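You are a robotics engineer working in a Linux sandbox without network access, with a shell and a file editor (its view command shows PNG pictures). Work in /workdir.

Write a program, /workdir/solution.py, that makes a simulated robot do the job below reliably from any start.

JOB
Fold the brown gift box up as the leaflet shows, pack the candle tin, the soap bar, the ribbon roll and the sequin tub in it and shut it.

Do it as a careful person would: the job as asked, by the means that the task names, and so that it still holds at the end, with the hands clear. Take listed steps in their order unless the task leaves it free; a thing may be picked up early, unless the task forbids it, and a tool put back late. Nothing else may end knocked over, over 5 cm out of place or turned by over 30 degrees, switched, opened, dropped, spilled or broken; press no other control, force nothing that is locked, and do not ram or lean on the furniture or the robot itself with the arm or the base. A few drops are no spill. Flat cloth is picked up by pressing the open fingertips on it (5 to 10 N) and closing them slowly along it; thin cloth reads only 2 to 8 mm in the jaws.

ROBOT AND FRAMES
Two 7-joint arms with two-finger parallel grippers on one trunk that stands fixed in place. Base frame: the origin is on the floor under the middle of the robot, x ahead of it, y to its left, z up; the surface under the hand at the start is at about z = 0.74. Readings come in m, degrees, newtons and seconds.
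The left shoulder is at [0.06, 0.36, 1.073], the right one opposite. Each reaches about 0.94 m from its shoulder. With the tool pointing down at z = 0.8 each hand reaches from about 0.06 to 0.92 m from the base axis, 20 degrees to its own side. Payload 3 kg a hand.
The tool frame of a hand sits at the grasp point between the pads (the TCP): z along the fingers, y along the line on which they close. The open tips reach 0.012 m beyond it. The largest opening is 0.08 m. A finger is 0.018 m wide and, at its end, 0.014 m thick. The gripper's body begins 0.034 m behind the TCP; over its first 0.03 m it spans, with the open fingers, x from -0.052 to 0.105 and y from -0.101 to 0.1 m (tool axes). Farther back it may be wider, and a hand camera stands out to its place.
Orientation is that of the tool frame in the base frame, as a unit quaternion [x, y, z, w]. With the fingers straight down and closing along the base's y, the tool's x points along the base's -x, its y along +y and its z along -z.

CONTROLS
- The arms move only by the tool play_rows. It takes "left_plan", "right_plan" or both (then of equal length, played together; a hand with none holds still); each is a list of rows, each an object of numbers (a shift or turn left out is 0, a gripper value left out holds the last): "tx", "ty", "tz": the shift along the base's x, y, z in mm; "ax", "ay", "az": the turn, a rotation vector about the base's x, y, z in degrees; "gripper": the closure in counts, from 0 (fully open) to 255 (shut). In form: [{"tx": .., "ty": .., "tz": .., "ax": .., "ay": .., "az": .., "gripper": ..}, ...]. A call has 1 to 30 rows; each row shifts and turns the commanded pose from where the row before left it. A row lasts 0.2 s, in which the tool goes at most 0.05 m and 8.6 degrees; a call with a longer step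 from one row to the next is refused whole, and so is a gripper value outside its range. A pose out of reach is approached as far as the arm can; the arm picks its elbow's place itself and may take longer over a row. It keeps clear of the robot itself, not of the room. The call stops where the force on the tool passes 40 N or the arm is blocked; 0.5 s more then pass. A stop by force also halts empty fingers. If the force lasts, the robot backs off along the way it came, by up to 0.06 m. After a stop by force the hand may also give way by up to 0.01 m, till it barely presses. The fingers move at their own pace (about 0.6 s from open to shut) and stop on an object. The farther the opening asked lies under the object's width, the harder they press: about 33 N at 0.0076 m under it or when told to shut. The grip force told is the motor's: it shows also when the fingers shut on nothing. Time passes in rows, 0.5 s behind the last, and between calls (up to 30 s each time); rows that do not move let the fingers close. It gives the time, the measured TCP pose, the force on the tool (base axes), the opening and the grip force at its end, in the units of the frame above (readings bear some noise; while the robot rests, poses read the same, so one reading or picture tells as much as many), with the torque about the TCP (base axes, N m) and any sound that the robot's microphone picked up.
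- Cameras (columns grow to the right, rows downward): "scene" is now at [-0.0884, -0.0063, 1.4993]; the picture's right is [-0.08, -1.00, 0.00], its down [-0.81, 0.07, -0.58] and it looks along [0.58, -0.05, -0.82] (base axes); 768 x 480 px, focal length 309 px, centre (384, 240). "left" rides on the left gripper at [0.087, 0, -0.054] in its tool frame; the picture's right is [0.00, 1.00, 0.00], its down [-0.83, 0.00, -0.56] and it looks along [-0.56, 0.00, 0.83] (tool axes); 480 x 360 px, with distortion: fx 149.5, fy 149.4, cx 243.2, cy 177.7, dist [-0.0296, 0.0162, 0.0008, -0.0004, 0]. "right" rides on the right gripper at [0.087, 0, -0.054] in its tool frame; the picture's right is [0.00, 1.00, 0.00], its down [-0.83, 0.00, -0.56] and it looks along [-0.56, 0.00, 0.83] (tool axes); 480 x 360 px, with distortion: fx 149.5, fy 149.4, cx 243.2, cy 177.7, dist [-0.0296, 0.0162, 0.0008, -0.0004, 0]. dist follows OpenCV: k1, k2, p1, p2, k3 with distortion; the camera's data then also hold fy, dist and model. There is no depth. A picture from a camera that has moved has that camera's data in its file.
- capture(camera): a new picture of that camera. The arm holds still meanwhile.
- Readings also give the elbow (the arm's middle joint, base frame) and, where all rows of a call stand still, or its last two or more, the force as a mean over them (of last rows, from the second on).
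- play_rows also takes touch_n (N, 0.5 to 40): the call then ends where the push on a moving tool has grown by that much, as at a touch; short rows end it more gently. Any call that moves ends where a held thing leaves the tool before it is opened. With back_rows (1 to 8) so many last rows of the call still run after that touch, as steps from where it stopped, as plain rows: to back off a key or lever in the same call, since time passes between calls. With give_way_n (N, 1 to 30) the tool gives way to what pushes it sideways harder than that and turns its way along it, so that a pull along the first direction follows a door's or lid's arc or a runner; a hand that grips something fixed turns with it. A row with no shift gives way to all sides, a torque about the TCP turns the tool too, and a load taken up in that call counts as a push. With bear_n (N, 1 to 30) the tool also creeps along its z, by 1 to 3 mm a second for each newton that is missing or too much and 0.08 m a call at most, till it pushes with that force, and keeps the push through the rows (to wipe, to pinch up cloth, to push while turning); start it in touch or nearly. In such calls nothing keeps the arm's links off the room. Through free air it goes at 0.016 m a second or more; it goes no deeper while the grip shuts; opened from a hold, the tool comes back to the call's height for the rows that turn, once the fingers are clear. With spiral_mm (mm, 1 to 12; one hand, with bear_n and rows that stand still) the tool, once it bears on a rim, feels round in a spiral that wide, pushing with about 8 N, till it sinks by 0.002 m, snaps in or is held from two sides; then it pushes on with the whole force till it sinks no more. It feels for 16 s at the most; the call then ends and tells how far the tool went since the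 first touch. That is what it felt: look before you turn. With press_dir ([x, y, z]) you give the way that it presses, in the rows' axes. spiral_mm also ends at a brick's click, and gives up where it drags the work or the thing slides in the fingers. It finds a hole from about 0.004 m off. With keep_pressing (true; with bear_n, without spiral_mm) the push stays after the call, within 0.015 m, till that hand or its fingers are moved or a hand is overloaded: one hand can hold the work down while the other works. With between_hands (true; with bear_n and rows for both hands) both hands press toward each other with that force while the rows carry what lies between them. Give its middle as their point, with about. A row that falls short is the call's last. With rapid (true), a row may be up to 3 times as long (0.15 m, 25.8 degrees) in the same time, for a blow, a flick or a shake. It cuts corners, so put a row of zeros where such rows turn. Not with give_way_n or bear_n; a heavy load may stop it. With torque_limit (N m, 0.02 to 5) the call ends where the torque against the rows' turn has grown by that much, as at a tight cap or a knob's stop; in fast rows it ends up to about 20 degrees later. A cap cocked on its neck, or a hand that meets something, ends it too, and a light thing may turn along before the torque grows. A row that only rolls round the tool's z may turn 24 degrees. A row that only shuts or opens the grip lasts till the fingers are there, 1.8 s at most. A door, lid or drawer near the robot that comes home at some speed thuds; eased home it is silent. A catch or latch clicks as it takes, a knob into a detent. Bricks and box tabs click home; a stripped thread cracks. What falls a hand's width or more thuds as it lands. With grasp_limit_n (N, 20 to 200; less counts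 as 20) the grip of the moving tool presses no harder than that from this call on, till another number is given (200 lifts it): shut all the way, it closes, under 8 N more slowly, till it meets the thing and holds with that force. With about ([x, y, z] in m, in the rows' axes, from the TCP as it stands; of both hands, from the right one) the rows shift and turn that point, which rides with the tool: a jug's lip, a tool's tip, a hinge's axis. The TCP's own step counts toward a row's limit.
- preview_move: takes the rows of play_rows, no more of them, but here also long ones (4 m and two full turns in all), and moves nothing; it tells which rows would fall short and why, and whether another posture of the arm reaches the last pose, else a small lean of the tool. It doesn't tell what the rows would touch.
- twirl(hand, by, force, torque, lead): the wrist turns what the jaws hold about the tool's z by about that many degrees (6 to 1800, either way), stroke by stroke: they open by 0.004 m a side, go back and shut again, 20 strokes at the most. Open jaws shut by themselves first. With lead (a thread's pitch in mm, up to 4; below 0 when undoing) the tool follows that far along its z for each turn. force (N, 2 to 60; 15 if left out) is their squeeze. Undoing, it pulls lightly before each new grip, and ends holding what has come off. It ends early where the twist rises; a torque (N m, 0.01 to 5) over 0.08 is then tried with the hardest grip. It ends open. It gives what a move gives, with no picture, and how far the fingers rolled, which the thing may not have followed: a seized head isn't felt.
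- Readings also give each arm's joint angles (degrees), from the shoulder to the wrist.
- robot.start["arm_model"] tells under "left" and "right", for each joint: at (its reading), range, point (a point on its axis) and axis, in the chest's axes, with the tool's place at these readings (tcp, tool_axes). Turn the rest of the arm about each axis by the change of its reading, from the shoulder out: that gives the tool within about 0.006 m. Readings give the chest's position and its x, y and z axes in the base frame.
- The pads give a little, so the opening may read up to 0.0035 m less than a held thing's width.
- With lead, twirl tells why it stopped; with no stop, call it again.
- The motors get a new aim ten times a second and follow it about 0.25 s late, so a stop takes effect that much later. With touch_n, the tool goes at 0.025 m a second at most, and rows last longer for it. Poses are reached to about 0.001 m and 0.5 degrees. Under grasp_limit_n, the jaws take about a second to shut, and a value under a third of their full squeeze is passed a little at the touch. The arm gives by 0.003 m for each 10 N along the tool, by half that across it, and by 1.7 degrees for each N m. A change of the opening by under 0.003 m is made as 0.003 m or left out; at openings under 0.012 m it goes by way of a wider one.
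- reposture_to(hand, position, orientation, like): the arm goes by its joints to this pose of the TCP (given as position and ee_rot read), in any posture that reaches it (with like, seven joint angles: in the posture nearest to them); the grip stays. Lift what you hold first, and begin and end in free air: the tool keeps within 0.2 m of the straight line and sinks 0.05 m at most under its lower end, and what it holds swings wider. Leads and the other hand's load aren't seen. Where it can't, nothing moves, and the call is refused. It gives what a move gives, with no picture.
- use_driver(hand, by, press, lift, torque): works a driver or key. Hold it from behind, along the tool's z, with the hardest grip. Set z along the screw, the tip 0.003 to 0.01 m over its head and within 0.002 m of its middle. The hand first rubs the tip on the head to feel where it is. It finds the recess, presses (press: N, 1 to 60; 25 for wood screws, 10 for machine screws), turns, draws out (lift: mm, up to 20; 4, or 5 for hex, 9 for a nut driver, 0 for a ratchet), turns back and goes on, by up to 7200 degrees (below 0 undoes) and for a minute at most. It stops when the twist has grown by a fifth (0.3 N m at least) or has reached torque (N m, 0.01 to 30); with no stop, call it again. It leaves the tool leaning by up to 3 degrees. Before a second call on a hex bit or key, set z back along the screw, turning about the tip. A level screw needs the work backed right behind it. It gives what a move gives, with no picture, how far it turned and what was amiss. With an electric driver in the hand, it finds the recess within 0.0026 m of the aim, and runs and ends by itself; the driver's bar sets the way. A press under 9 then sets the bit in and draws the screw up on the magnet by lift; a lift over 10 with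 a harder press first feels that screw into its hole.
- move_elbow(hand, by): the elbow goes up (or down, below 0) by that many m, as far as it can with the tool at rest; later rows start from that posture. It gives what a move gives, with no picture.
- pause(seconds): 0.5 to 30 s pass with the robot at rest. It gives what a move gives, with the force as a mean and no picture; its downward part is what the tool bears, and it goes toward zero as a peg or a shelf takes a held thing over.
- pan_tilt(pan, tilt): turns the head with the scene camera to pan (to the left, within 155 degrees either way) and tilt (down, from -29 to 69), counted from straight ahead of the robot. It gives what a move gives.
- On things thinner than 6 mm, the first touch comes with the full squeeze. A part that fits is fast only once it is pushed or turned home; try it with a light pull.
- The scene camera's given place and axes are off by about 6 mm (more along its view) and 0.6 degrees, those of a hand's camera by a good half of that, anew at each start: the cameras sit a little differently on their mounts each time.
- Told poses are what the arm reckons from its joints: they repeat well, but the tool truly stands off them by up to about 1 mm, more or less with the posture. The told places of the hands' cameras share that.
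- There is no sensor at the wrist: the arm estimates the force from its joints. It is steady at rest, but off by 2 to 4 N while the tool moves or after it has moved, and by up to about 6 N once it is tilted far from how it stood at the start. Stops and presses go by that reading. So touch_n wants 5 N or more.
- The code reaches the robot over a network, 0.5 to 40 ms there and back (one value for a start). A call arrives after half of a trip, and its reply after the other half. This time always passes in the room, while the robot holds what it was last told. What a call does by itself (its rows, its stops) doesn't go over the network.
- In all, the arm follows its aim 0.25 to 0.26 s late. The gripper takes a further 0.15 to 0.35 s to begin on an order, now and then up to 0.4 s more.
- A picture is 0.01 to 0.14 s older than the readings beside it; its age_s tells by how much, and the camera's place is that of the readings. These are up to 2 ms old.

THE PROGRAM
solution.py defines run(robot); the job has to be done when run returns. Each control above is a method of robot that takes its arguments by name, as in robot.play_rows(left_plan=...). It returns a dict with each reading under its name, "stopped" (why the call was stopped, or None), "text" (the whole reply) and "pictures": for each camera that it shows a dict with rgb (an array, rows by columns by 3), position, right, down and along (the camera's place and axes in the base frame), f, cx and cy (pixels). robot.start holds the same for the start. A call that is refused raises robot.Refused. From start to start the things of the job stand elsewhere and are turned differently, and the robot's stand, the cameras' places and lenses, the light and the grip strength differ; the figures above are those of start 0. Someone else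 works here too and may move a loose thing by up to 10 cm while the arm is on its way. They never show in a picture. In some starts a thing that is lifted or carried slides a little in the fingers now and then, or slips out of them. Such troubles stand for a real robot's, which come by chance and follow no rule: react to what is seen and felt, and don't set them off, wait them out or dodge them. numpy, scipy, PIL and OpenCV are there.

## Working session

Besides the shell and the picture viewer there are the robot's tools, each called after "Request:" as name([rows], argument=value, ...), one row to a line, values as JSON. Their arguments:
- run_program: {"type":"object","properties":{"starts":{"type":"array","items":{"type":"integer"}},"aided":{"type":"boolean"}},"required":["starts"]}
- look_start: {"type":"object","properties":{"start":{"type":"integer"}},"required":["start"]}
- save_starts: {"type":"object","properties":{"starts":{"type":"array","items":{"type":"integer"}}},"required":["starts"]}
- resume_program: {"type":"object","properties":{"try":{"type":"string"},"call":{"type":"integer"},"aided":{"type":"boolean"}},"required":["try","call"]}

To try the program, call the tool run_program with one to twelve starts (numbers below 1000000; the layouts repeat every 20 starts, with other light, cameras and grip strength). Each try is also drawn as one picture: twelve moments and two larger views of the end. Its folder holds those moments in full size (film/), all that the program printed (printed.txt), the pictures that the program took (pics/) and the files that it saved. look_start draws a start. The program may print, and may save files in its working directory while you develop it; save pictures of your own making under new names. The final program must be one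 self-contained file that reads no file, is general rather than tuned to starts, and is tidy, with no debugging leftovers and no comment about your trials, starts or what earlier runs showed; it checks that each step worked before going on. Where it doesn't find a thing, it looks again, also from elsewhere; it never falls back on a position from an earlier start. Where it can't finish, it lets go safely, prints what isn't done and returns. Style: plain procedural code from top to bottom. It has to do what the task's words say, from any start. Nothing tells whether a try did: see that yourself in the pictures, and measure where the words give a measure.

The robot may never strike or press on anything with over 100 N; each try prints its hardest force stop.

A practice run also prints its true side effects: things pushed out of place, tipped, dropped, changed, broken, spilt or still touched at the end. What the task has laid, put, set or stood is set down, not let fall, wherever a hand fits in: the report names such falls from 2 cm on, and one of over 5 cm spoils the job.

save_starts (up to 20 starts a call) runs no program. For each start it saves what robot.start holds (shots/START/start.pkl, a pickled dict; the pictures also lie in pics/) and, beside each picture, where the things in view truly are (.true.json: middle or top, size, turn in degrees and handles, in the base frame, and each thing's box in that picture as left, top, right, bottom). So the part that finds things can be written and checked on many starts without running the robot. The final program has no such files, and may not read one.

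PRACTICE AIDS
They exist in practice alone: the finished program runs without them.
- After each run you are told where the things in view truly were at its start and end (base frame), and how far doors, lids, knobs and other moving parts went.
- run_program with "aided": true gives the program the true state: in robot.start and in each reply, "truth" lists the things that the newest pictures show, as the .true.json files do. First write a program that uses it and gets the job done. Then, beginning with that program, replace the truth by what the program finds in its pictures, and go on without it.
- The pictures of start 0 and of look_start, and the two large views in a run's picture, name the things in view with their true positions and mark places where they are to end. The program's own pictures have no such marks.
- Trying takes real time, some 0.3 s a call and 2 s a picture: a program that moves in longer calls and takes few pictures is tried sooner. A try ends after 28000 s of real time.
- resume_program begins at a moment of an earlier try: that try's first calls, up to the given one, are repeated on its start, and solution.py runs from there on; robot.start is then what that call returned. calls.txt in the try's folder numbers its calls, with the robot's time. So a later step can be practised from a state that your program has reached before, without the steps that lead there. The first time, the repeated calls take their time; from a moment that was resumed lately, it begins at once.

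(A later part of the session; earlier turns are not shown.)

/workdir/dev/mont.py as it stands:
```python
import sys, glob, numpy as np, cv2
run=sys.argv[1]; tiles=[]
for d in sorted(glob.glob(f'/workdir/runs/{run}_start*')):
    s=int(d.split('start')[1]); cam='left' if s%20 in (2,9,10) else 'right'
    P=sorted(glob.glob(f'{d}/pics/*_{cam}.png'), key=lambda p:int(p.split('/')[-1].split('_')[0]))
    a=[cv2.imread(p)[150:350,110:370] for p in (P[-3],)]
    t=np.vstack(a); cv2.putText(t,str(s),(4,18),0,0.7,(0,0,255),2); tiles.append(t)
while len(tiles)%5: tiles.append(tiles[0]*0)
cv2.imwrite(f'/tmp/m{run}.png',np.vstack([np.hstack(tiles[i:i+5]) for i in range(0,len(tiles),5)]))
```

Request:
run_program(starts=[150,151,152,153,154,155,156,157,158,159])

```text
start 150: the program ran to its end; ended at 1065 s after 574 calls; force stops 1, the hardest at 40 N; side effects: none; picture: runs/102_start150/film.png
truly, at the start (base frame, m): brown gift box middle [0.498, -0.01, 0.741], turned -150.0 degrees; candle tin middle [0.531, -0.422, 0.753], turned -120.0 degrees; brown gift box inside top [0.499, -0.011, 0.743], turned -150.0 degrees; soap bar middle [0.773, -0.256, 0.752], turned -167.0 degrees; ribbon roll middle [0.511, 0.392, 0.75], turned 64.0 degrees; sequin tub middle [0.388, 0.271, 0.752], turned 15.0 degrees; brown gift box left front ear middle [0.547, 0.153, 0.741], turned to -0.0 degrees (shut 90.0, open 0.0); gift box leaflet middle [0.845, 0.13, 0.873], turned -86.0 degrees; brown gift box left side middle [0.605, 0.051, 0.741], turned to 0.0 degrees (shut 90.0, open 0.0); brown gift box right back ear middle [0.45, -0.173, 0.741], turned to 0.0 degrees (shut 90.0, open 0.0); brown gift box right lid wing middle [0.517, -0.269, 0.741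], turned to 0.0 degrees (shut 90.0, open 0.0); brown gift box back wall middle [0.557, -0.112, 0.741], turned to -0.0 degrees (shut 90.0, open 0.0); brown gift box lid middle [0.613, -0.21, 0.741], turned to 0.0 degrees (shut 90.0, open 0.0); brown gift box front wall middle [0.44, 0.093, 0.741], turned to -0.0 degrees (shut 90.0, open 0.0); brown gift box wall top middle [0.425, 0.119, 0.741], turned to -0.0 degrees (shut 90.0, open 0.0); brown gift box inner wall middle [0.41, 0.144, 0.741], turned to -0.0 degrees (shut 90.0, open 0.0)
truly, at the end (base frame, m): brown gift box wall top middle [0.442, 0.109, 0.795], turned to 89.3 degrees (shut 90.0, open 0.0); brown gift box front wall middle [0.442, 0.112, 0.768], turned to 89.5 degrees (shut 90.0, open 0.0); brown gift box inner wall middle [0.442, 0.105, 0.769], turned to 89.9 degrees (shut 90.0, open 0.0); brown gift box lid flap middle [0.442, 0.101, 0.77], turned to 86.8 degrees (shut 90.0, open 0.0); brown gift box lid middle [0.443, 0.013, 0.793], turned to 93.0 degrees (shut 90.0, open 0.0); brown gift box right lid wing middle [0.352, 0.015, 0.773], turned to 91.7 degrees (shut 90.0, open 0.0); brown gift box left side middle [0.54, 0.022, 0.768], turned to 89.9 degrees (shut 90.0, open 0.0); brown gift box right side middle [0.347, 0.019, 0.768], turned to 90.4 degrees (shut 90.0, open 0.0); brown gift box back wall middle [0.444, -0.072, 0.768], turned to 87.7 degrees (shut 90.0, open 0.0); gift box leaflet middle [0.845, 0.13, 0.873], turned -86.0 degrees
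truly, parts that move: brown gift box left front ear turns from 90 (shut) to 0 (open) degrees: -0 at the start, -68.3 to 157.1 on the way, 89.6 at the end; brown gift box left side turns from 90 (shut) to 0 (open) degrees: 0 at the start, 0 to 157.9 on the way, 89.9 at the end; brown gift box right back ear turns from 90 (shut) to 0 (open) degrees: 0 at the start, -68 to 160.5 on the way, 89.5 at the end; brown gift box right lid wing turns from 90 (shut) to 0 (open) degrees: 0 at the start, 0 to 159.6 on the way, 91.7 at the end; brown gift box back wall turns from 90 (shut) to 0 (open) degrees: -0 at the start, -0.5 to 90.5 on the way, 87.7 at the end; brown gift box lid turns from 90 (shut) to 0 (open) degrees: 0 at the start, -1.5 to 93 on the way, 93 at the end; brown gift box front wall turns from 90 (shut) to 0 (open) degrees: -0 at the start, -0 to 90 on the way, 89.5 at the end; brown gift box wall top turns from 90 (shut) to 0 (open) degrees: -0 at the start, -0 to 97.2 on the way, 89.3 at the end
The box is folded, packed and shut.

start 151: the program ran to its end; ended at 1023 s after 550 calls; force stops 1, the hardest at 40 N; side effects: none; picture: runs/102_start151/film.png
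truly, at the start (base frame, m): brown gift box middle [0.521, -0.112, 0.741], turned 32.0 degrees; candle tin middle [0.46, -0.518, 0.753], turned 156.0 degrees; brown gift box inside top [0.52, -0.111, 0.743], turned 32.0 degrees; soap bar middle [0.675, -0.455, 0.752], turned 164.0 degrees; ribbon roll middle [0.44, 0.309, 0.75], turned -109.0 degrees; sequin tub middle [0.671, 0.215, 0.752], turned 10.0 degrees; brown gift box right back ear middle [0.563, 0.053, 0.741], turned to 0.0 degrees (shut 90.0, open 0.0); brown gift box right lid wing middle [0.492, 0.147, 0.741], turned to 0.0 degrees (shut 90.0, open 0.0); brown gift box left front ear middle [0.479, -0.277, 0.741], turned to -0.0 degrees (shut 90.0, open 0.0); brown gift box right side middle [0.625, -0.047, 0.741], turned to 0.0 degrees (shut 90.0, open 0.0); brown gift box inner wall middle [0.615, -0.263, 0.741], turned to -0.0 degrees (shut 90.0, open 0.0); brown gift box back wall middle [0.458, -0.012, 0.741], turned to -0.0 degrees (shut 90.0, open 0.0); brown gift box wall top middle [0.599, -0.238, 0.741], turned to -0.0 degrees (shut 90.0, open 0.0); brown gift box front wall middle [0.583, -0.212, 0.741], turned to -0.0 degrees (shut 90.0, open 0.0); brown gift box lid middle [0.398, 0.084, 0.741], turned to -0.0 degrees (shut 90.0, open 0.0); brown gift box left side middle [0.416, -0.177, 0.741], turned to 0.0 degrees (shut 90.0, open 0.0)
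truly, at the end (base frame, m): brown gift box wall top middle [0.449, -0.108, 0.795], turned to 88.3 degrees (shut 90.0, open 0.0); brown gift box front wall middle [0.449, -0.111, 0.768], turned to 89.5 degrees (shut 90.0, open 0.0); brown gift box inner wall middle [0.449, -0.104, 0.769], turned to 91.0 degrees (shut 90.0, open 0.0); brown gift box lid middle [0.449, -0.012, 0.793], turned to 93.6 degrees (shut 90.0, open 0.0); brown gift box right side middle [0.545, -0.019, 0.768], turned to 91.0 degrees (shut 90.0, open 0.0); brown gift box left lid wing middle [0.357, -0.016, 0.772], turned to 90.1 degrees (shut 90.0, open 0.0); brown gift box left side middle [0.352, -0.02, 0.768], turned to 89.9 degrees (shut 90.0, open 0.0); brown gift box back wall middle [0.448, 0.073, 0.768], turned to 87.7 degrees (shut 90.0, open 0.0); gift box leaflet middle [0.879, -0.179, 0.873], turned -103.0 degrees
truly, parts that move: brown gift box right back ear turns from 90 (shut) to 0 (open) degrees: 0 at the start, -69.4 to 159.1 on the way, 89.6 at the end; brown gift box right lid wing turns from 90 (shut) to 0 (open) degrees: 0 at the start, 0 to 159.2 on the way, 89.2 at the end; brown gift box left front ear turns from 90 (shut) to 0 (open) degrees: -0 at the start, -70.2 to 158.1 on the way, 89.6 at the end; brown gift box right side turns from 90 (shut) to 0 (open) degrees: 0 at the start, 0 to 158.2 on the way, 91 at the end; brown gift box inner wall turns from 90 (shut) to 0 (open) degrees: -0 at the start, -0 to 109.5 on the way, 91 at the end; brown gift box back wall turns from 90 (shut) to 0 (open) degrees: -0 at the start, -0.2 to 90.5 on the way, 87.7 at the end; brown gift box wall top turns from 90 (shut) to 0 (open) degrees: -0 at the start, -0 to 97.3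 on the way, 88.3 at the end; brown gift box front wall turns from 90 (shut) to 0 (open) degrees: -0 at the start, -0 to 90.4 on the way, 89.5 at the end
The box is folded, packed and shut.

start 152: the program ran to its end; ended at 978 s after 531 calls; force stops 0; side effects: none; picture: runs/102_start152/film.png
truly, at the start (base frame, m): brown gift box middle [0.476, -0.074, 0.741], turned -4.0 degrees; candle tin middle [0.444, -0.346, 0.753], turned -82.0 degrees; brown gift box inside top [0.476, -0.072, 0.743], turned -4.0 degrees; soap bar middle [0.678, -0.381, 0.752], turned -56.0 degrees; ribbon roll middle [0.645, 0.292, 0.75], turned -101.0 degrees; sequin tub middle [0.54, 0.366, 0.752], turned -84.0 degrees; brown gift box lid middle [0.492, 0.157, 0.741], turned to 0.0 degrees (shut 90.0, open 0.0); brown gift box lid flap middle [0.499, 0.265, 0.741], turned to 0.0 degrees (shut 90.0, open 0.0); brown gift box left lid wing middle [0.38, 0.168, 0.741], turned to 0.0 degrees (shut 90.0, open 0.0); brown gift box right lid wing middle [0.605, 0.153, 0.741], turned to 0.0 degrees (shut 90.0, open 0.0); brown gift box wall top middle [0.466, -0.221, 0.741], turned to -0.0 degrees (shut 90.0, open 0.0); brown gift box inner wall middle [0.464, -0.251, 0.741], turned to -0.0 degrees (shut 90.0, open 0.0); brown gift box front wall middle [0.468, -0.192, 0.741], turned to -0.0 degrees (shut 90.0, open 0.0); brown gift box back wall middle [0.484, 0.044, 0.741], turned to -0.0 degrees (shut 90.0, open 0.0); brown gift box right front ear middle [0.591, -0.199, 0.741], turned to -0.0 degrees (shut 90.0, open 0.0); brown gift box left back ear middle [0.361, 0.052, 0.741], turned to 0.0 degrees (shut 90.0, open 0.0)
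truly, at the end (base frame, m): brown gift box wall top middle [0.444, -0.116, 0.795], turned to 88.1 degrees (shut 90.0, open 0.0); brown gift box front wall middle [0.444, -0.119, 0.768], turned to 89.5 degrees (shut 90.0, open 0.0); brown gift box inner wall middle [0.444, -0.112, 0.769], turned to 91.1 degrees (shut 90.0, open 0.0); brown gift box lid flap middle [0.444, -0.108, 0.77], turned to 86.7 degrees (shut 90.0, open 0.0); brown gift box lid middle [0.444, -0.02, 0.793], turned to 93.1 degrees (shut 90.0, open 0.0); brown gift box right side middle [0.541, -0.027, 0.768], turned to 90.2 degrees (shut 90.0, open 0.0); brown gift box left lid wing middle [0.352, -0.024, 0.772], turned to 89.7 degrees (shut 90.0, open 0.0); brown gift box left side middle [0.348, -0.027, 0.768], turned to 90.1 degrees (shut 90.0, open 0.0); brown gift box back wall middle [0.444, 0.065, 0.768], turned to 87.7 degrees (shut 90.0, open 0.0); gift box leaflet middle [0.841, 0.039, 0.873], turned -98.0 degrees
truly, parts that move: brown gift box lid turns from 90 (shut) to 0 (open) degrees: 0 at the start, -1.3 to 93.1 on the way, 93.1 at the end; brown gift box lid flap turns from 90 (shut) to 0 (open) degrees: 0 at the start, 0 to 135.1 on the way, 86.7 at the end; brown gift box left lid wing turns from 90 (shut) to 0 (open) degrees: 0 at the start, 0 to 159.8 on the way, 89.7 at the end; brown gift box right lid wing turns from 90 (shut) to 0 (open) degrees: 0 at the start, 0 to 160.3 on the way, 88.8 at the end; brown gift box wall top turns from 90 (shut) to 0 (open) degrees: -0 at the start, -0 to 97.4 on the way, 88.1 at the end; brown gift box inner wall turns from 90 (shut) to 0 (open) degrees: -0 at the start, -0 to 109.2 on the way, 91.1 at the end; brown gift box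 front wall turns from 90 (shut) to 0 (open) degrees: -0 at the start, -0 to 90.5 on the way, 89.5 at the end; brown gift box back wall turns from 90 (shut) to 0 (open) degrees: -0 at the start, -0.3 to 90.5 on the way, 87.7 at the end
The box is folded, packed and shut.

start 153: the program ran to its end; ended at 1024 s after 558 calls; force stops 1, the hardest at 40 N; side effects: none; picture: runs/102_start153/film.png
truly, at the start (base frame, m): brown gift box middle [0.539, -0.041, 0.741], turned -16.0 degrees; candle tin middle [0.602, -0.44, 0.753], turned -171.0 degrees; brown gift box inside top [0.54, -0.039, 0.743], turned -16.0 degrees; soap bar middle [0.711, -0.321, 0.752], turned -165.0 degrees; ribbon roll middle [0.621, 0.365, 0.75], turned -38.0 degrees; sequin tub middle [0.488, 0.364, 0.752], turned -28.0 degrees; brown gift box inner wall middle [0.491, -0.211, 0.741], turned to -0.0 degrees (shut 90.0, open 0.0); brown gift box wall top middle [0.499, -0.183, 0.741], turned to -0.0 degrees (shut 90.0, open 0.0); brown gift box front wall middle [0.507, -0.154, 0.741], turned to -0.0 degrees (shut 90.0, open 0.0); brown gift box right front ear middle [0.626, -0.187, 0.741], turned to -0.0 degrees (shut 90.0, open 0.0); brown gift box right side middle [0.658, -0.074, 0.741], turned to 0.0 degrees (shut 90.0, open 0.0); brown gift box left front ear middle [0.389, -0.12, 0.741], turned to -0.0 degrees (shut 90.0, open 0.0); brown gift box lid flap middle [0.631, 0.287, 0.741], turned to 0.0 degrees (shut 90.0, open 0.0); brown gift box lid middle [0.602, 0.182, 0.741], turned to 0.0 degrees (shut 90.0, open 0.0); brown gift box left lid wing middle [0.494, 0.216, 0.741], turned to 0.0 degrees (shut 90.0, open 0.0); brown gift box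 right lid wing middle [0.711, 0.155, 0.741], turned to 0.0 degrees (shut 90.0, open 0.0)
truly, at the end (base frame, m): brown gift box middle [0.491, -0.035, 0.741], turned 0.0 degrees; brown gift box wall top middle [0.491, -0.123, 0.795], turned to 89.3 degrees (shut 90.0, open 0.0); brown gift box front wall middle [0.491, -0.126, 0.768], turned to 89.5 degrees (shut 90.0, open 0.0); brown gift box inner wall middle [0.491, -0.119, 0.769], turned to 89.9 degrees (shut 90.0, open 0.0); brown gift box lid middle [0.491, -0.028, 0.792], turned to 93.7 degrees (shut 90.0, open 0.0); brown gift box left lid wing middle [0.4, -0.03, 0.771], turned to 90.7 degrees (shut 90.0, open 0.0); brown gift box right side middle [0.588, -0.035, 0.768], turned to 90.7 degrees (shut 90.0, open 0.0); brown gift box left side middle [0.395, -0.034, 0.768], turned to 90.0 degrees (shut 90.0, open 0.0); brown gift box back wall middle [0.492, 0.058, 0.768], turned to 87.7 degrees (shut 90.0, open 0.0); gift box leaflet middle [0.872, -0.045, 0.873], turned -91.0 degrees
truly, parts that move: brown gift box inner wall turns from 90 (shut) to 0 (open) degrees: -0 at the start, -0 to 108.2 on the way, 89.9 at the end; brown gift box wall top turns from 90 (shut) to 0 (open) degrees: -0 at the start, -0 to 97.4 on the way, 89.3 at the end; brown gift box front wall turns from 90 (shut) to 0 (open) degrees: -0 at the start, -0 to 89.9 on the way, 89.5 at the end; brown gift box right front ear turns from 90 (shut) to 0 (open) degrees: -0 at the start, -68.1 to 155.8 on the way, 89.6 at the end; brown gift box right side turns from 90 (shut) to 0 (open) degrees: 0 at the start, 0 to 157.8 on the way, 90.7 at the end; brown gift box left front ear turns from 90 (shut) to 0 (open) degrees: -0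 at the start, -70.4 to 157.9 on the way, 89.6 at the end; brown gift box lid flap turns from 90 (shut) to 0 (open) degrees: 0 at the start, 0 to 135.9 on the way, 86.1 at the end; brown gift box lid turns from 90 (shut) to 0 (open) degrees: 0 at the start, -1.3 to 93.7 on the way, 93.7 at the end
The box is folded, packed and shut.

start 154: the program ran to its end; ended at 1079 s after 596 calls; force stops 1, the hardest at 40 N; side effects: none; picture: runs/102_start154/film.png
truly, at the start (base frame, m): brown gift box middle [0.643, 0.041, 0.741], turned 28.0 degrees; candle tin middle [0.842, -0.303, 0.753], turned -137.0 degrees; brown gift box inside top [0.643, 0.042, 0.743], turned 28.0 degrees; soap bar middle [0.64, -0.457, 0.752], turned -13.0 degrees; ribbon roll middle [0.597, 0.484, 0.75], turned -75.0 degrees; sequin tub middle [0.722, 0.419, 0.752], turned -93.0 degrees; brown gift box right lid wing middle [0.631, 0.301, 0.741], turned to 0.0 degrees (shut 90.0, open 0.0); brown gift box left front ear middle [0.591, -0.121, 0.741], turned to -0.0 degrees (shut 90.0, open 0.0); brown gift box lid middle [0.534, 0.244, 0.741], turned to 0.0 degrees (shut 90.0, open 0.0); brown gift box right back ear middle [0.696, 0.203, 0.741], turned to 0.0 degrees (shut 90.0, open 0.0); brown gift box back wall middle [0.587, 0.145, 0.741], turned to -0.0 degrees (shut 90.0, open 0.0); brown gift box lid flap middle [0.482, 0.34, 0.741], turned to 0.0 degrees (shut 90.0, open 0.0); brown gift box left side middle [0.535, -0.018, 0.741], turned to 0.0 degrees (shut 90.0, open 0.0); brown gift box left lid wing middle [0.433, 0.194, 0.741], turned to 0.0 degrees (shut 90.0, open 0.0); brown gift box wall top middle [0.714, -0.09, 0.741], turned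 to -0.0 degrees (shut 90.0, open 0.0); brown gift box inner wall middle [0.728, -0.116, 0.741], turned to -0.0 degrees (shut 90.0, open 0.0)
truly, at the end (base frame, m): brown gift box middle [0.591, -0.06, 0.741], turned 0.0 degrees; brown gift box wall top middle [0.591, -0.148, 0.795], turned to 87.2 degrees (shut 90.0, open 0.0); brown gift box front wall middle [0.591, -0.152, 0.768], turned to 89.5 degrees (shut 90.0, open 0.0); brown gift box inner wall middle [0.591, -0.145, 0.769], turned to 92.0 degrees (shut 90.0, open 0.0); brown gift box lid middle [0.591, -0.053, 0.793], turned to 93.5 degrees (shut 90.0, open 0.0); brown gift box right side middle [0.687, -0.06, 0.768], turned to 90.2 degrees (shut 90.0, open 0.0); brown gift box left side middle [0.494, -0.06, 0.768], turned to 90.1 degrees (shut 90.0, open 0.0); brown gift box back wall middle [0.591, 0.033, 0.768], turned to 87.7 degrees (shut 90.0, open 0.0); gift box leaflet middle [0.977, 0.073, 0.873], turned -87.0 degrees
truly, parts that move: brown gift box right lid wing turns from 90 (shut) to 0 (open) degrees: 0 at the start, 0 to 156.3 on the way, 89 at the end; brown gift box left front ear turns from 90 (shut) to 0 (open) degrees: -0 at the start, -70.2 to 156.7 on the way, 89.6 at the end; brown gift box lid turns from 90 (shut) to 0 (open) degrees: 0 at the start, -1.3 to 93.5 on the way, 93.5 at the end; brown gift box right back ear turns from 90 (shut) to 0 (open) degrees: 0 at the start, -68 to 159.2 on the way, 89.5 at the end; brown gift box back wall turns from 90 (shut) to 0 (open) degrees: -0 at the start, -0.2 to 90.5 on the way, 87.7 at the end; brown gift box lid flap turns from 90 (shut) to 0 (open) degrees: 0 at the start, 0 to 134.8 on the way, 86.3 at the end; brown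 gift box left side turns from 90 (shut) to 0 (open) degrees: 0 at the start, -0.2 to 158.4 on the way, 90.1 at the end; brown gift box left lid wing turns from 90 (shut) to 0 (open) degrees: 0 at the start, -0.7 to 158.7 on the way, 90.6 at the end
The box is folded, packed and shut.

start 155: the program ran to its end; ended at 1042 s after 559 calls; force stops 1, the hardest at 40 N; side effects: none; picture: runs/102_start155/film.png
truly, at the start (base frame, m): brown gift box middle [0.592, 0.023, 0.741], turned 28.0 degrees; candle tin middle [0.535, -0.355, 0.753], turned 95.0 degrees; brown gift box inside top [0.591, 0.024, 0.743], turned 28.0 degrees; soap bar middle [0.479, -0.461, 0.752], turned -60.0 degrees; ribbon roll middle [0.491, 0.47, 0.75], turned 45.0 degrees; sequin tub middle [0.611, 0.449, 0.752], turned 40.0 degrees; brown gift box inner wall middle [0.674, -0.135, 0.741], turned to -0.0 degrees (shut 90.0, open 0.0); brown gift box wall top middle [0.661, -0.109, 0.741], turned to -0.0 degrees (shut 90.0, open 0.0); brown gift box front wall middle [0.647, -0.082, 0.741], turned to -0.0 degrees (shut 90.0, open 0.0); brown gift box left front ear middle [0.537, -0.138, 0.741], turned to -0.0 degrees (shut 90.0, open 0.0); brown gift box right lid wing middle [0.583, 0.283, 0.741], turned to 0.0 degrees (shut 90.0, open 0.0); brown gift box lid middle [0.485, 0.228, 0.741], turned to 0.0 degrees (shut 90.0, open 0.0); brown gift box right back ear middle [0.646, 0.184, 0.741], turned to 0.0 degrees (shut 90.0, open 0.0); gift box leaflet middle [0.896, -0.048, 0.873], turned -78.0 degrees; brown gift box right front ear middle [0.755, -0.024, 0.741], turned to -0.0 degrees (shut 90.0, open 0.0); brown gift box back wall middle [0.537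, 0.128, 0.741], turned to -0.0 degrees (shut 90.0, open 0.0)
truly, at the end (base frame, m): brown gift box wall top middle [0.441, -0.113, 0.795], turned to 86.8 degrees (shut 90.0, open 0.0); brown gift box front wall middle [0.441, -0.117, 0.768], turned to 89.5 degrees (shut 90.0, open 0.0); brown gift box inner wall middle [0.441, -0.109, 0.769], turned to 92.4 degrees (shut 90.0, open 0.0); brown gift box lid flap middle [0.441, -0.105, 0.77], turned to 86.7 degrees (shut 90.0, open 0.0); brown gift box lid middle [0.44, -0.018, 0.793], turned to 93.1 degrees (shut 90.0, open 0.0); brown gift box right side middle [0.536, -0.024, 0.768], turned to 90.2 degrees (shut 90.0, open 0.0); brown gift box left lid wing middle [0.348, -0.022, 0.773], turned to 90.6 degrees (shut 90.0, open 0.0); brown gift box left side middle [0.344, -0.026, 0.768], turned to 90.6 degrees (shut 90.0, open 0.0); brown gift box back wall middle [0.439, 0.068, 0.768], turned to 87.7 degrees (shut 90.0, open 0.0)
truly, parts that move: brown gift box inner wall turns from 90 (shut) to 0 (open) degrees: -0 at the start, -0 to 109.4 on the way, 92.4 at the end; brown gift box wall top turns from 90 (shut) to 0 (open) degrees: -0 at the start, -0 to 97.3 on the way, 86.8 at the end; brown gift box front wall turns from 90 (shut) to 0 (open) degrees: -0 at the start, -0 to 90.4 on the way, 89.5 at the end; brown gift box left front ear turns from 90 (shut) to 0 (open) degrees: -0 at the start, -68.4 to 156.2 on the way, 89.6 at the end; brown gift box right lid wing turns from 90 (shut) to 0 (open) degrees: 0 at the start, 0 to 157.9 on the way, 89.8 at the end; brown gift box lid turns from 90 (shut) to 0 (open) degrees: 0 at the start, -1.3 to 93.1 on the way, 93.1 at the end; brown gift box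 right back ear turns from 90 (shut) to 0 (open) degrees: 0 at the start, -68.6 to 158.6 on the way, 89.5 at the end; brown gift box right front ear turns from 90 (shut) to 0 (open) degrees: -0 at the start, -68.7 to 157.5 on the way, 89.6 at the end
The box is folded, packed and shut.

start 156: the program ran to its end; ended at 1036 s after 571 calls; force stops 1, the hardest at 40 N; side effects: none; picture: runs/102_start156/film.png
truly, at the start (base frame, m): brown gift box middle [0.43, 0.018, 0.741], turned -8.0 degrees; candle tin middle [0.398, -0.3, 0.753], turned 26.0 degrees; brown gift box inside top [0.43, 0.02, 0.743], turned -8.0 degrees; soap bar middle [0.557, -0.331, 0.752], turned -33.0 degrees; ribbon roll middle [0.389, 0.457, 0.75], turned 162.0 degrees; sequin tub middle [0.675, 0.334, 0.752], turned 119.0 degrees; brown gift box right lid wing middle [0.573, 0.236, 0.741], turned to 0.0 degrees (shut 90.0, open 0.0); brown gift box right back ear middle [0.567, 0.118, 0.741], turned to 0.0 degrees (shut 90.0, open 0.0); brown gift box lid middle [0.46, 0.247, 0.741], turned to 0.0 degrees (shut 90.0, open 0.0); brown gift box lid flap middle [0.475, 0.355, 0.741], turned to 0.0 degrees (shut 90.0, open 0.0); brown gift box back wall middle [0.445, 0.135, 0.741], turned to -0.0 degrees (shut 90.0, open 0.0); gift box leaflet middle [0.793, -0.103, 0.873], turned -90.0 degrees; brown gift box right front ear middle [0.536, -0.115, 0.741], turned to -0.0 degrees (shut 90.0, open 0.0); brown gift box right side middle [0.552, 0.002, 0.741], turned to 0.0 degrees (shut 90.0, open 0.0); brown gift box wall top middle [0.41, -0.129, 0.741], turned to -0.0 degrees (shut 90.0, open 0.0); brown gift box front wall middle [0.414, -0.099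, 0.741], turned to -0.0 degrees (shut 90.0, open 0.0)
truly, at the end (base frame, m): brown gift box wall top middle [0.351, -0.097, 0.795], turned to 87.3 degrees (shut 90.0, open 0.0); brown gift box front wall middle [0.351, -0.101, 0.768], turned to 89.5 degrees (shut 90.0, open 0.0); brown gift box inner wall middle [0.351, -0.094, 0.769], turned to 91.9 degrees (shut 90.0, open 0.0); brown gift box lid flap middle [0.351, -0.089, 0.771], turned to 86.9 degrees (shut 90.0, open 0.0); brown gift box lid middle [0.35, -0.002, 0.794], turned to 92.9 degrees (shut 90.0, open 0.0); brown gift box right side middle [0.446, -0.008, 0.768], turned to 90.5 degrees (shut 90.0, open 0.0); brown gift box left lid wing middle [0.258, -0.006, 0.773], turned to 90.4 degrees (shut 90.0, open 0.0); brown gift box left side middle [0.254, -0.01, 0.768], turned to 90.5 degrees (shut 90.0, open 0.0); brown gift box back wall middle [0.35, 0.084, 0.768], turned to 87.6 degrees (shut 90.0, open 0.0); gift box leaflet middle [0.793, -0.103, 0.873], turned -90.0 degrees
truly, parts that move: brown gift box right lid wing turns from 90 (shut) to 0 (open) degrees: 0 at the start, 0 to 156.5 on the way, 89 at the end; brown gift box right back ear turns from 90 (shut) to 0 (open) degrees: 0 at the start, -68.3 to 158.4 on the way, 89.5 at the end; brown gift box lid turns from 90 (shut) to 0 (open) degrees: 0 at the start, -1.3 to 92.9 on the way, 92.9 at the end; brown gift box lid flap turns from 90 (shut) to 0 (open) degrees: 0 at the start, 0 to 134.1 on the way, 86.9 at the end; brown gift box back wall turns from 90 (shut) to 0 (open) degrees: -0 at the start, -0.2 to 90.5 on the way, 87.6 at the end; brown gift box right front ear turns from 90 (shut) to 0 (open) degrees: -0 at the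 start, -68.3 to 156 on the way, 89.6 at the end; brown gift box right side turns from 90 (shut) to 0 (open) degrees: 0 at the start, 0 to 157.8 on the way, 90.5 at the end; brown gift box wall top turns from 90 (shut) to 0 (open) degrees: -0 at the start, -0 to 97.3 on the way, 87.3 at the end
The box is folded, packed and shut.

start 157: the program ran to its end; ended at 986 s after 546 calls; force stops 0; side effects: none; picture: runs/102_start157/film.png
truly, at the start (base frame, m): brown gift box middle [0.442, 0.016, 0.741], turned -3.0 degrees; candle tin middle [0.344, -0.355, 0.753], turned 4.0 degrees; brown gift box inside top [0.442, 0.017, 0.743], turned -3.0 degrees; soap bar middle [0.635, -0.272, 0.752], turned 105.0 degrees; ribbon roll middle [0.364, 0.415, 0.75], turned 76.0 degrees; sequin tub middle [0.593, 0.411, 0.752], turned 85.0 degrees; brown gift box right lid wing middle [0.566, 0.245, 0.741], turned to 0.0 degrees (shut 90.0, open 0.0); brown gift box right front ear middle [0.559, -0.108, 0.741], turned to -0.0 degrees (shut 90.0, open 0.0); brown gift box inner wall middle [0.433, -0.162, 0.741], turned to -0.0 degrees (shut 90.0, open 0.0); brown gift box wall top middle [0.435, -0.132, 0.741], turned to -0.0 degrees (shut 90.0, open 0.0); brown gift box front wall middle [0.436, -0.102, 0.741], turned to -0.0 degrees (shut 90.0, open 0.0); gift box leaflet middle [0.747, 0.094, 0.873], turned -80.0 degrees; brown gift box lid middle [0.453, 0.247, 0.741], turned to 0.0 degrees (shut 90.0, open 0.0); brown gift box right back ear middle [0.57, 0.127, 0.741], turned to 0.0 degrees (shut 90.0, open 0.0); brown gift box back wall middle [0.447, 0.134, 0.741], turned to -0.0 degrees (shut 90.0, open 0.0); brown gift box lid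 flap middle [0.458, 0.355, 0.741], turned to 0.0 degrees (shut 90.0, open 0.0)
truly, at the end (base frame, m): brown gift box wall top middle [0.357, -0.096, 0.795], turned to 88.1 degrees (shut 90.0, open 0.0); brown gift box front wall middle [0.357, -0.099, 0.768], turned to 89.5 degrees (shut 90.0, open 0.0); brown gift box inner wall middle [0.357, -0.092, 0.769], turned to 91.1 degrees (shut 90.0, open 0.0); brown gift box lid middle [0.356, 0.0, 0.792], turned to 93.8 degrees (shut 90.0, open 0.0); brown gift box right side middle [0.453, -0.007, 0.768], turned to 90.0 degrees (shut 90.0, open 0.0); brown gift box left lid wing middle [0.265, -0.004, 0.771], turned to 91.3 degrees (shut 90.0, open 0.0); brown gift box left side middle [0.26, -0.008, 0.768], turned to 90.2 degrees (shut 90.0, open 0.0); brown gift box back wall middle [0.355, 0.085, 0.768], turned to 87.7 degrees (shut 90.0, open 0.0); gift box leaflet middle [0.747, 0.094, 0.873], turned -80.0 degrees
truly, parts that move: brown gift box right lid wing turns from 90 (shut) to 0 (open) degrees: 0 at the start, 0 to 159.5 on the way, 88.1 at the end; brown gift box right front ear turns from 90 (shut) to 0 (open) degrees: -0 at the start, -69.4 to 156.1 on the way, 89.6 at the end; brown gift box inner wall turns from 90 (shut) to 0 (open) degrees: -0 at the start, -0 to 109.2 on the way, 91.1 at the end; brown gift box wall top turns from 90 (shut) to 0 (open) degrees: -0 at the start, -0 to 97.1 on the way, 88.1 at the end; brown gift box front wall turns from 90 (shut) to 0 (open) degrees: -0 at the start, -0 to 90.2 on the way, 89.5 at the end; brown gift box lid turns from 90 (shut) to 0 (open) degrees: 0 at the start, -1.3 to 93.8 on the way, 93.8 at the end; brown gift box right back ear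 turns from 90 (shut) to 0 (open) degrees: 0 at the start, -69.3 to 158 on the way, 89.5 at the end; brown gift box back wall turns from 90 (shut) to 0 (open) degrees: -0 at the start, -0.8 to 90.5 on the way, 87.7 at the end
The box is folded, packed and shut.

start 158: the program ran to its end; ended at 1021 s after 555 calls; force stops 0; side effects: none; picture: runs/102_start158/film.png
truly, at the start (base frame, m): brown gift box middle [0.538, -0.035, 0.741], turned 20.0 degrees; candle tin middle [0.772, -0.462, 0.753], turned 0.0 degrees; brown gift box inside top [0.537, -0.034, 0.743], turned 20.0 degrees; soap bar middle [0.738, -0.354, 0.752], turned 68.0 degrees; ribbon roll middle [0.465, 0.41, 0.75], turned -40.0 degrees; sequin tub middle [0.57, 0.419, 0.752], turned 123.0 degrees; brown gift box inner wall middle [0.598, -0.202, 0.741], turned to -0.0 degrees (shut 90.0, open 0.0); brown gift box wall top middle [0.588, -0.175, 0.741], turned to -0.0 degrees (shut 90.0, open 0.0); brown gift box front wall middle [0.578, -0.146, 0.741], turned to -0.0 degrees (shut 90.0, open 0.0); brown gift box left front ear middle [0.462, -0.187, 0.741], turned to -0.0 degrees (shut 90.0, open 0.0); brown gift box lid middle [0.46, 0.182, 0.741], turned to -0.0 degrees (shut 90.0, open 0.0); brown gift box right lid wing middle [0.564, 0.224, 0.741], turned to 0.0 degrees (shut 90.0, open 0.0); brown gift box right front ear middle [0.693, -0.104, 0.741], turned to -0.0 degrees (shut 90.0, open 0.0); brown gift box left side middle [0.422, -0.077, 0.741], turned to 0.0 degrees (shut 90.0, open 0.0); brown gift box lid flap middle [0.423, 0.284, 0.741], turned to 0.0 degrees (shut 90.0, open 0.0); brown gift box back wall middle [0.498, 0.076, 0.741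], turned to -0.0 degrees (shut 90.0, open 0.0)
truly, at the end (base frame, m): brown gift box wall top middle [0.496, -0.122, 0.795], turned to 86.8 degrees (shut 90.0, open 0.0); brown gift box front wall middle [0.496, -0.125, 0.768], turned to 89.5 degrees (shut 90.0, open 0.0); brown gift box inner wall middle [0.496, -0.118, 0.769], turned to 92.4 degrees (shut 90.0, open 0.0); brown gift box lid flap middle [0.496, -0.114, 0.771], turned to 87.1 degrees (shut 90.0, open 0.0); brown gift box lid middle [0.495, -0.026, 0.794], turned to 92.7 degrees (shut 90.0, open 0.0); brown gift box right side middle [0.592, -0.033, 0.768], turned to 89.9 degrees (shut 90.0, open 0.0); brown gift box left lid wing middle [0.404, -0.03, 0.773], turned to 91.1 degrees (shut 90.0, open 0.0); brown gift box left side middle [0.399, -0.034, 0.768], turned to 90.3 degrees (shut 90.0, open 0.0); brown gift box back wall middle [0.494, 0.059, 0.768], turned to 87.6 degrees (shut 90.0, open 0.0); gift box leaflet middle [0.894, -0.013, 0.873], turned -95.0 degrees
truly, parts that move: brown gift box inner wall turns from 90 (shut) to 0 (open) degrees: -0 at the start, -0 to 109 on the way, 92.4 at the end; brown gift box wall top turns from 90 (shut) to 0 (open) degrees: -0 at the start, -0 to 97.3 on the way, 86.8 at the end; brown gift box front wall turns from 90 (shut) to 0 (open) degrees: -0 at the start, -0 to 90.3 on the way, 89.5 at the end; brown gift box left front ear turns from 90 (shut) to 0 (open) degrees: -0 at the start, -70.2 to 156.8 on the way, 89.6 at the end; brown gift box lid turns from 90 (shut) to 0 (open) degrees: -0 at the start, -1.3 to 92.7 on the way, 92.7 at the end; brown gift box right lid wing turns from 90 (shut) to 0 (open) degrees: 0 at the start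, 0 to 157.5 on the way, 88.6 at the end; brown gift box right front ear turns from 90 (shut) to 0 (open) degrees: -0 at the start, -67.8 to 156.4 on the way, 89.6 at the end; brown gift box left side turns from 90 (shut) to 0 (open) degrees: 0 at the start, 0 to 158.4 on the way, 90.3 at the end
The box is folded, packed and shut.

start 159: the program ran to its end; ended at 1097 s after 581 calls; force stops 0; side effects: none; picture: runs/102_start159/film.png
truly, at the start (base frame, m): brown gift box middle [0.618, -0.026, 0.741], turned -28.0 degrees; candle tin middle [0.463, -0.405, 0.753], turned 126.0 degrees; brown gift box inside top [0.618, -0.024, 0.743], turned -28.0 degrees; soap bar middle [0.581, -0.332, 0.752], turned 134.0 degrees; ribbon roll middle [0.462, 0.328, 0.75], turned -126.0 degrees; sequin tub middle [0.709, 0.371, 0.752], turned -111.0 degrees; brown gift box left back ear middle [0.563, 0.135, 0.741], turned to 0.0 degrees (shut 90.0, open 0.0); brown gift box left lid wing middle [0.627, 0.234, 0.741], turned to 0.0 degrees (shut 90.0, open 0.0); brown gift box back wall middle [0.673, 0.079, 0.741], turned to -0.0 degrees (shut 90.0, open 0.0); brown gift box lid middle [0.725, 0.179, 0.741], turned to 0.0 degrees (shut 90.0, open 0.0); brown gift box left side middle [0.509, 0.031, 0.741], turned to 0.0 degrees (shut 90.0, open 0.0); brown gift box inner wall middle [0.535, -0.183, 0.741], turned to -0.0 degrees (shut 90.0, open 0.0); brown gift box right front ear middle [0.672, -0.187, 0.741], turned to -0.0 degrees (shut 90.0, open 0.0); brown gift box wall top middle [0.549, -0.157, 0.741], turned to -0.0 degrees (shut 90.0, open 0.0); brown gift box front wall middle [0.563, -0.131, 0.741], turned to -0.0 degrees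 (shut 90.0, open 0.0); brown gift box lid flap middle [0.775, 0.275, 0.741], turned to 0.0 degrees (shut 90.0, open 0.0)
truly, at the end (base frame, m): brown gift box wall top middle [0.494, -0.121, 0.795], turned to 87.0 degrees (shut 90.0, open 0.0); brown gift box front wall middle [0.494, -0.124, 0.768], turned to 89.5 degrees (shut 90.0, open 0.0); brown gift box inner wall middle [0.494, -0.117, 0.769], turned to 92.2 degrees (shut 90.0, open 0.0); brown gift box lid middle [0.494, -0.026, 0.793], turned to 93.6 degrees (shut 90.0, open 0.0); brown gift box right side middle [0.59, -0.032, 0.768], turned to 90.0 degrees (shut 90.0, open 0.0); brown gift box left side middle [0.398, -0.033, 0.768], turned to 91.1 degrees (shut 90.0, open 0.0); brown gift box back wall middle [0.494, 0.06, 0.768], turned to 87.7 degrees (shut 90.0, open 0.0); gift box leaflet middle [0.922, -0.088, 0.873], turned -99.0 degrees
truly, parts that move: brown gift box left back ear turns from 90 (shut) to 0 (open) degrees: 0 at the start, -69.3 to 157.5 on the way, 89.5 at the end; brown gift box left lid wing turns from 90 (shut) to 0 (open) degrees: 0 at the start, 0 to 158.3 on the way, 90.6 at the end; brown gift box back wall turns from 90 (shut) to 0 (open) degrees: -0 at the start, -0.2 to 90.5 on the way, 87.7 at the end; brown gift box lid turns from 90 (shut) to 0 (open) degrees: 0 at the start, -1.2 to 93.6 on the way, 93.6 at the end; brown gift box left side turns from 90 (shut) to 0 (open) degrees: 0 at the start, -0.1 to 158.1 on the way, 91.1 at the end; brown gift box inner wall turns from 90 (shut) to 0 (open) degrees: -0 at the start, -0 to 109.1 on the way, 92.2 at the end; brown gift box right front ear turns from 90 (shut) to 0 (open) degrees: -0 at the start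, -68.1 to 156.1 on the way, 89.6 at the end; brown gift box wall top turns from 90 (shut) to 0 (open) degrees: -0 at the start, -0 to 97.5 on the way, 87 at the end
The box is folded, packed and shut.
```

```bash
cd /workdir; sed -i 's/for p in (P\[-3\],)/for p in (P[-3],P[-1])/' dev/mont.py; python3 dev/mont.py 102; cmp solution.py dev/main.py && echo same
```

```text
same
```

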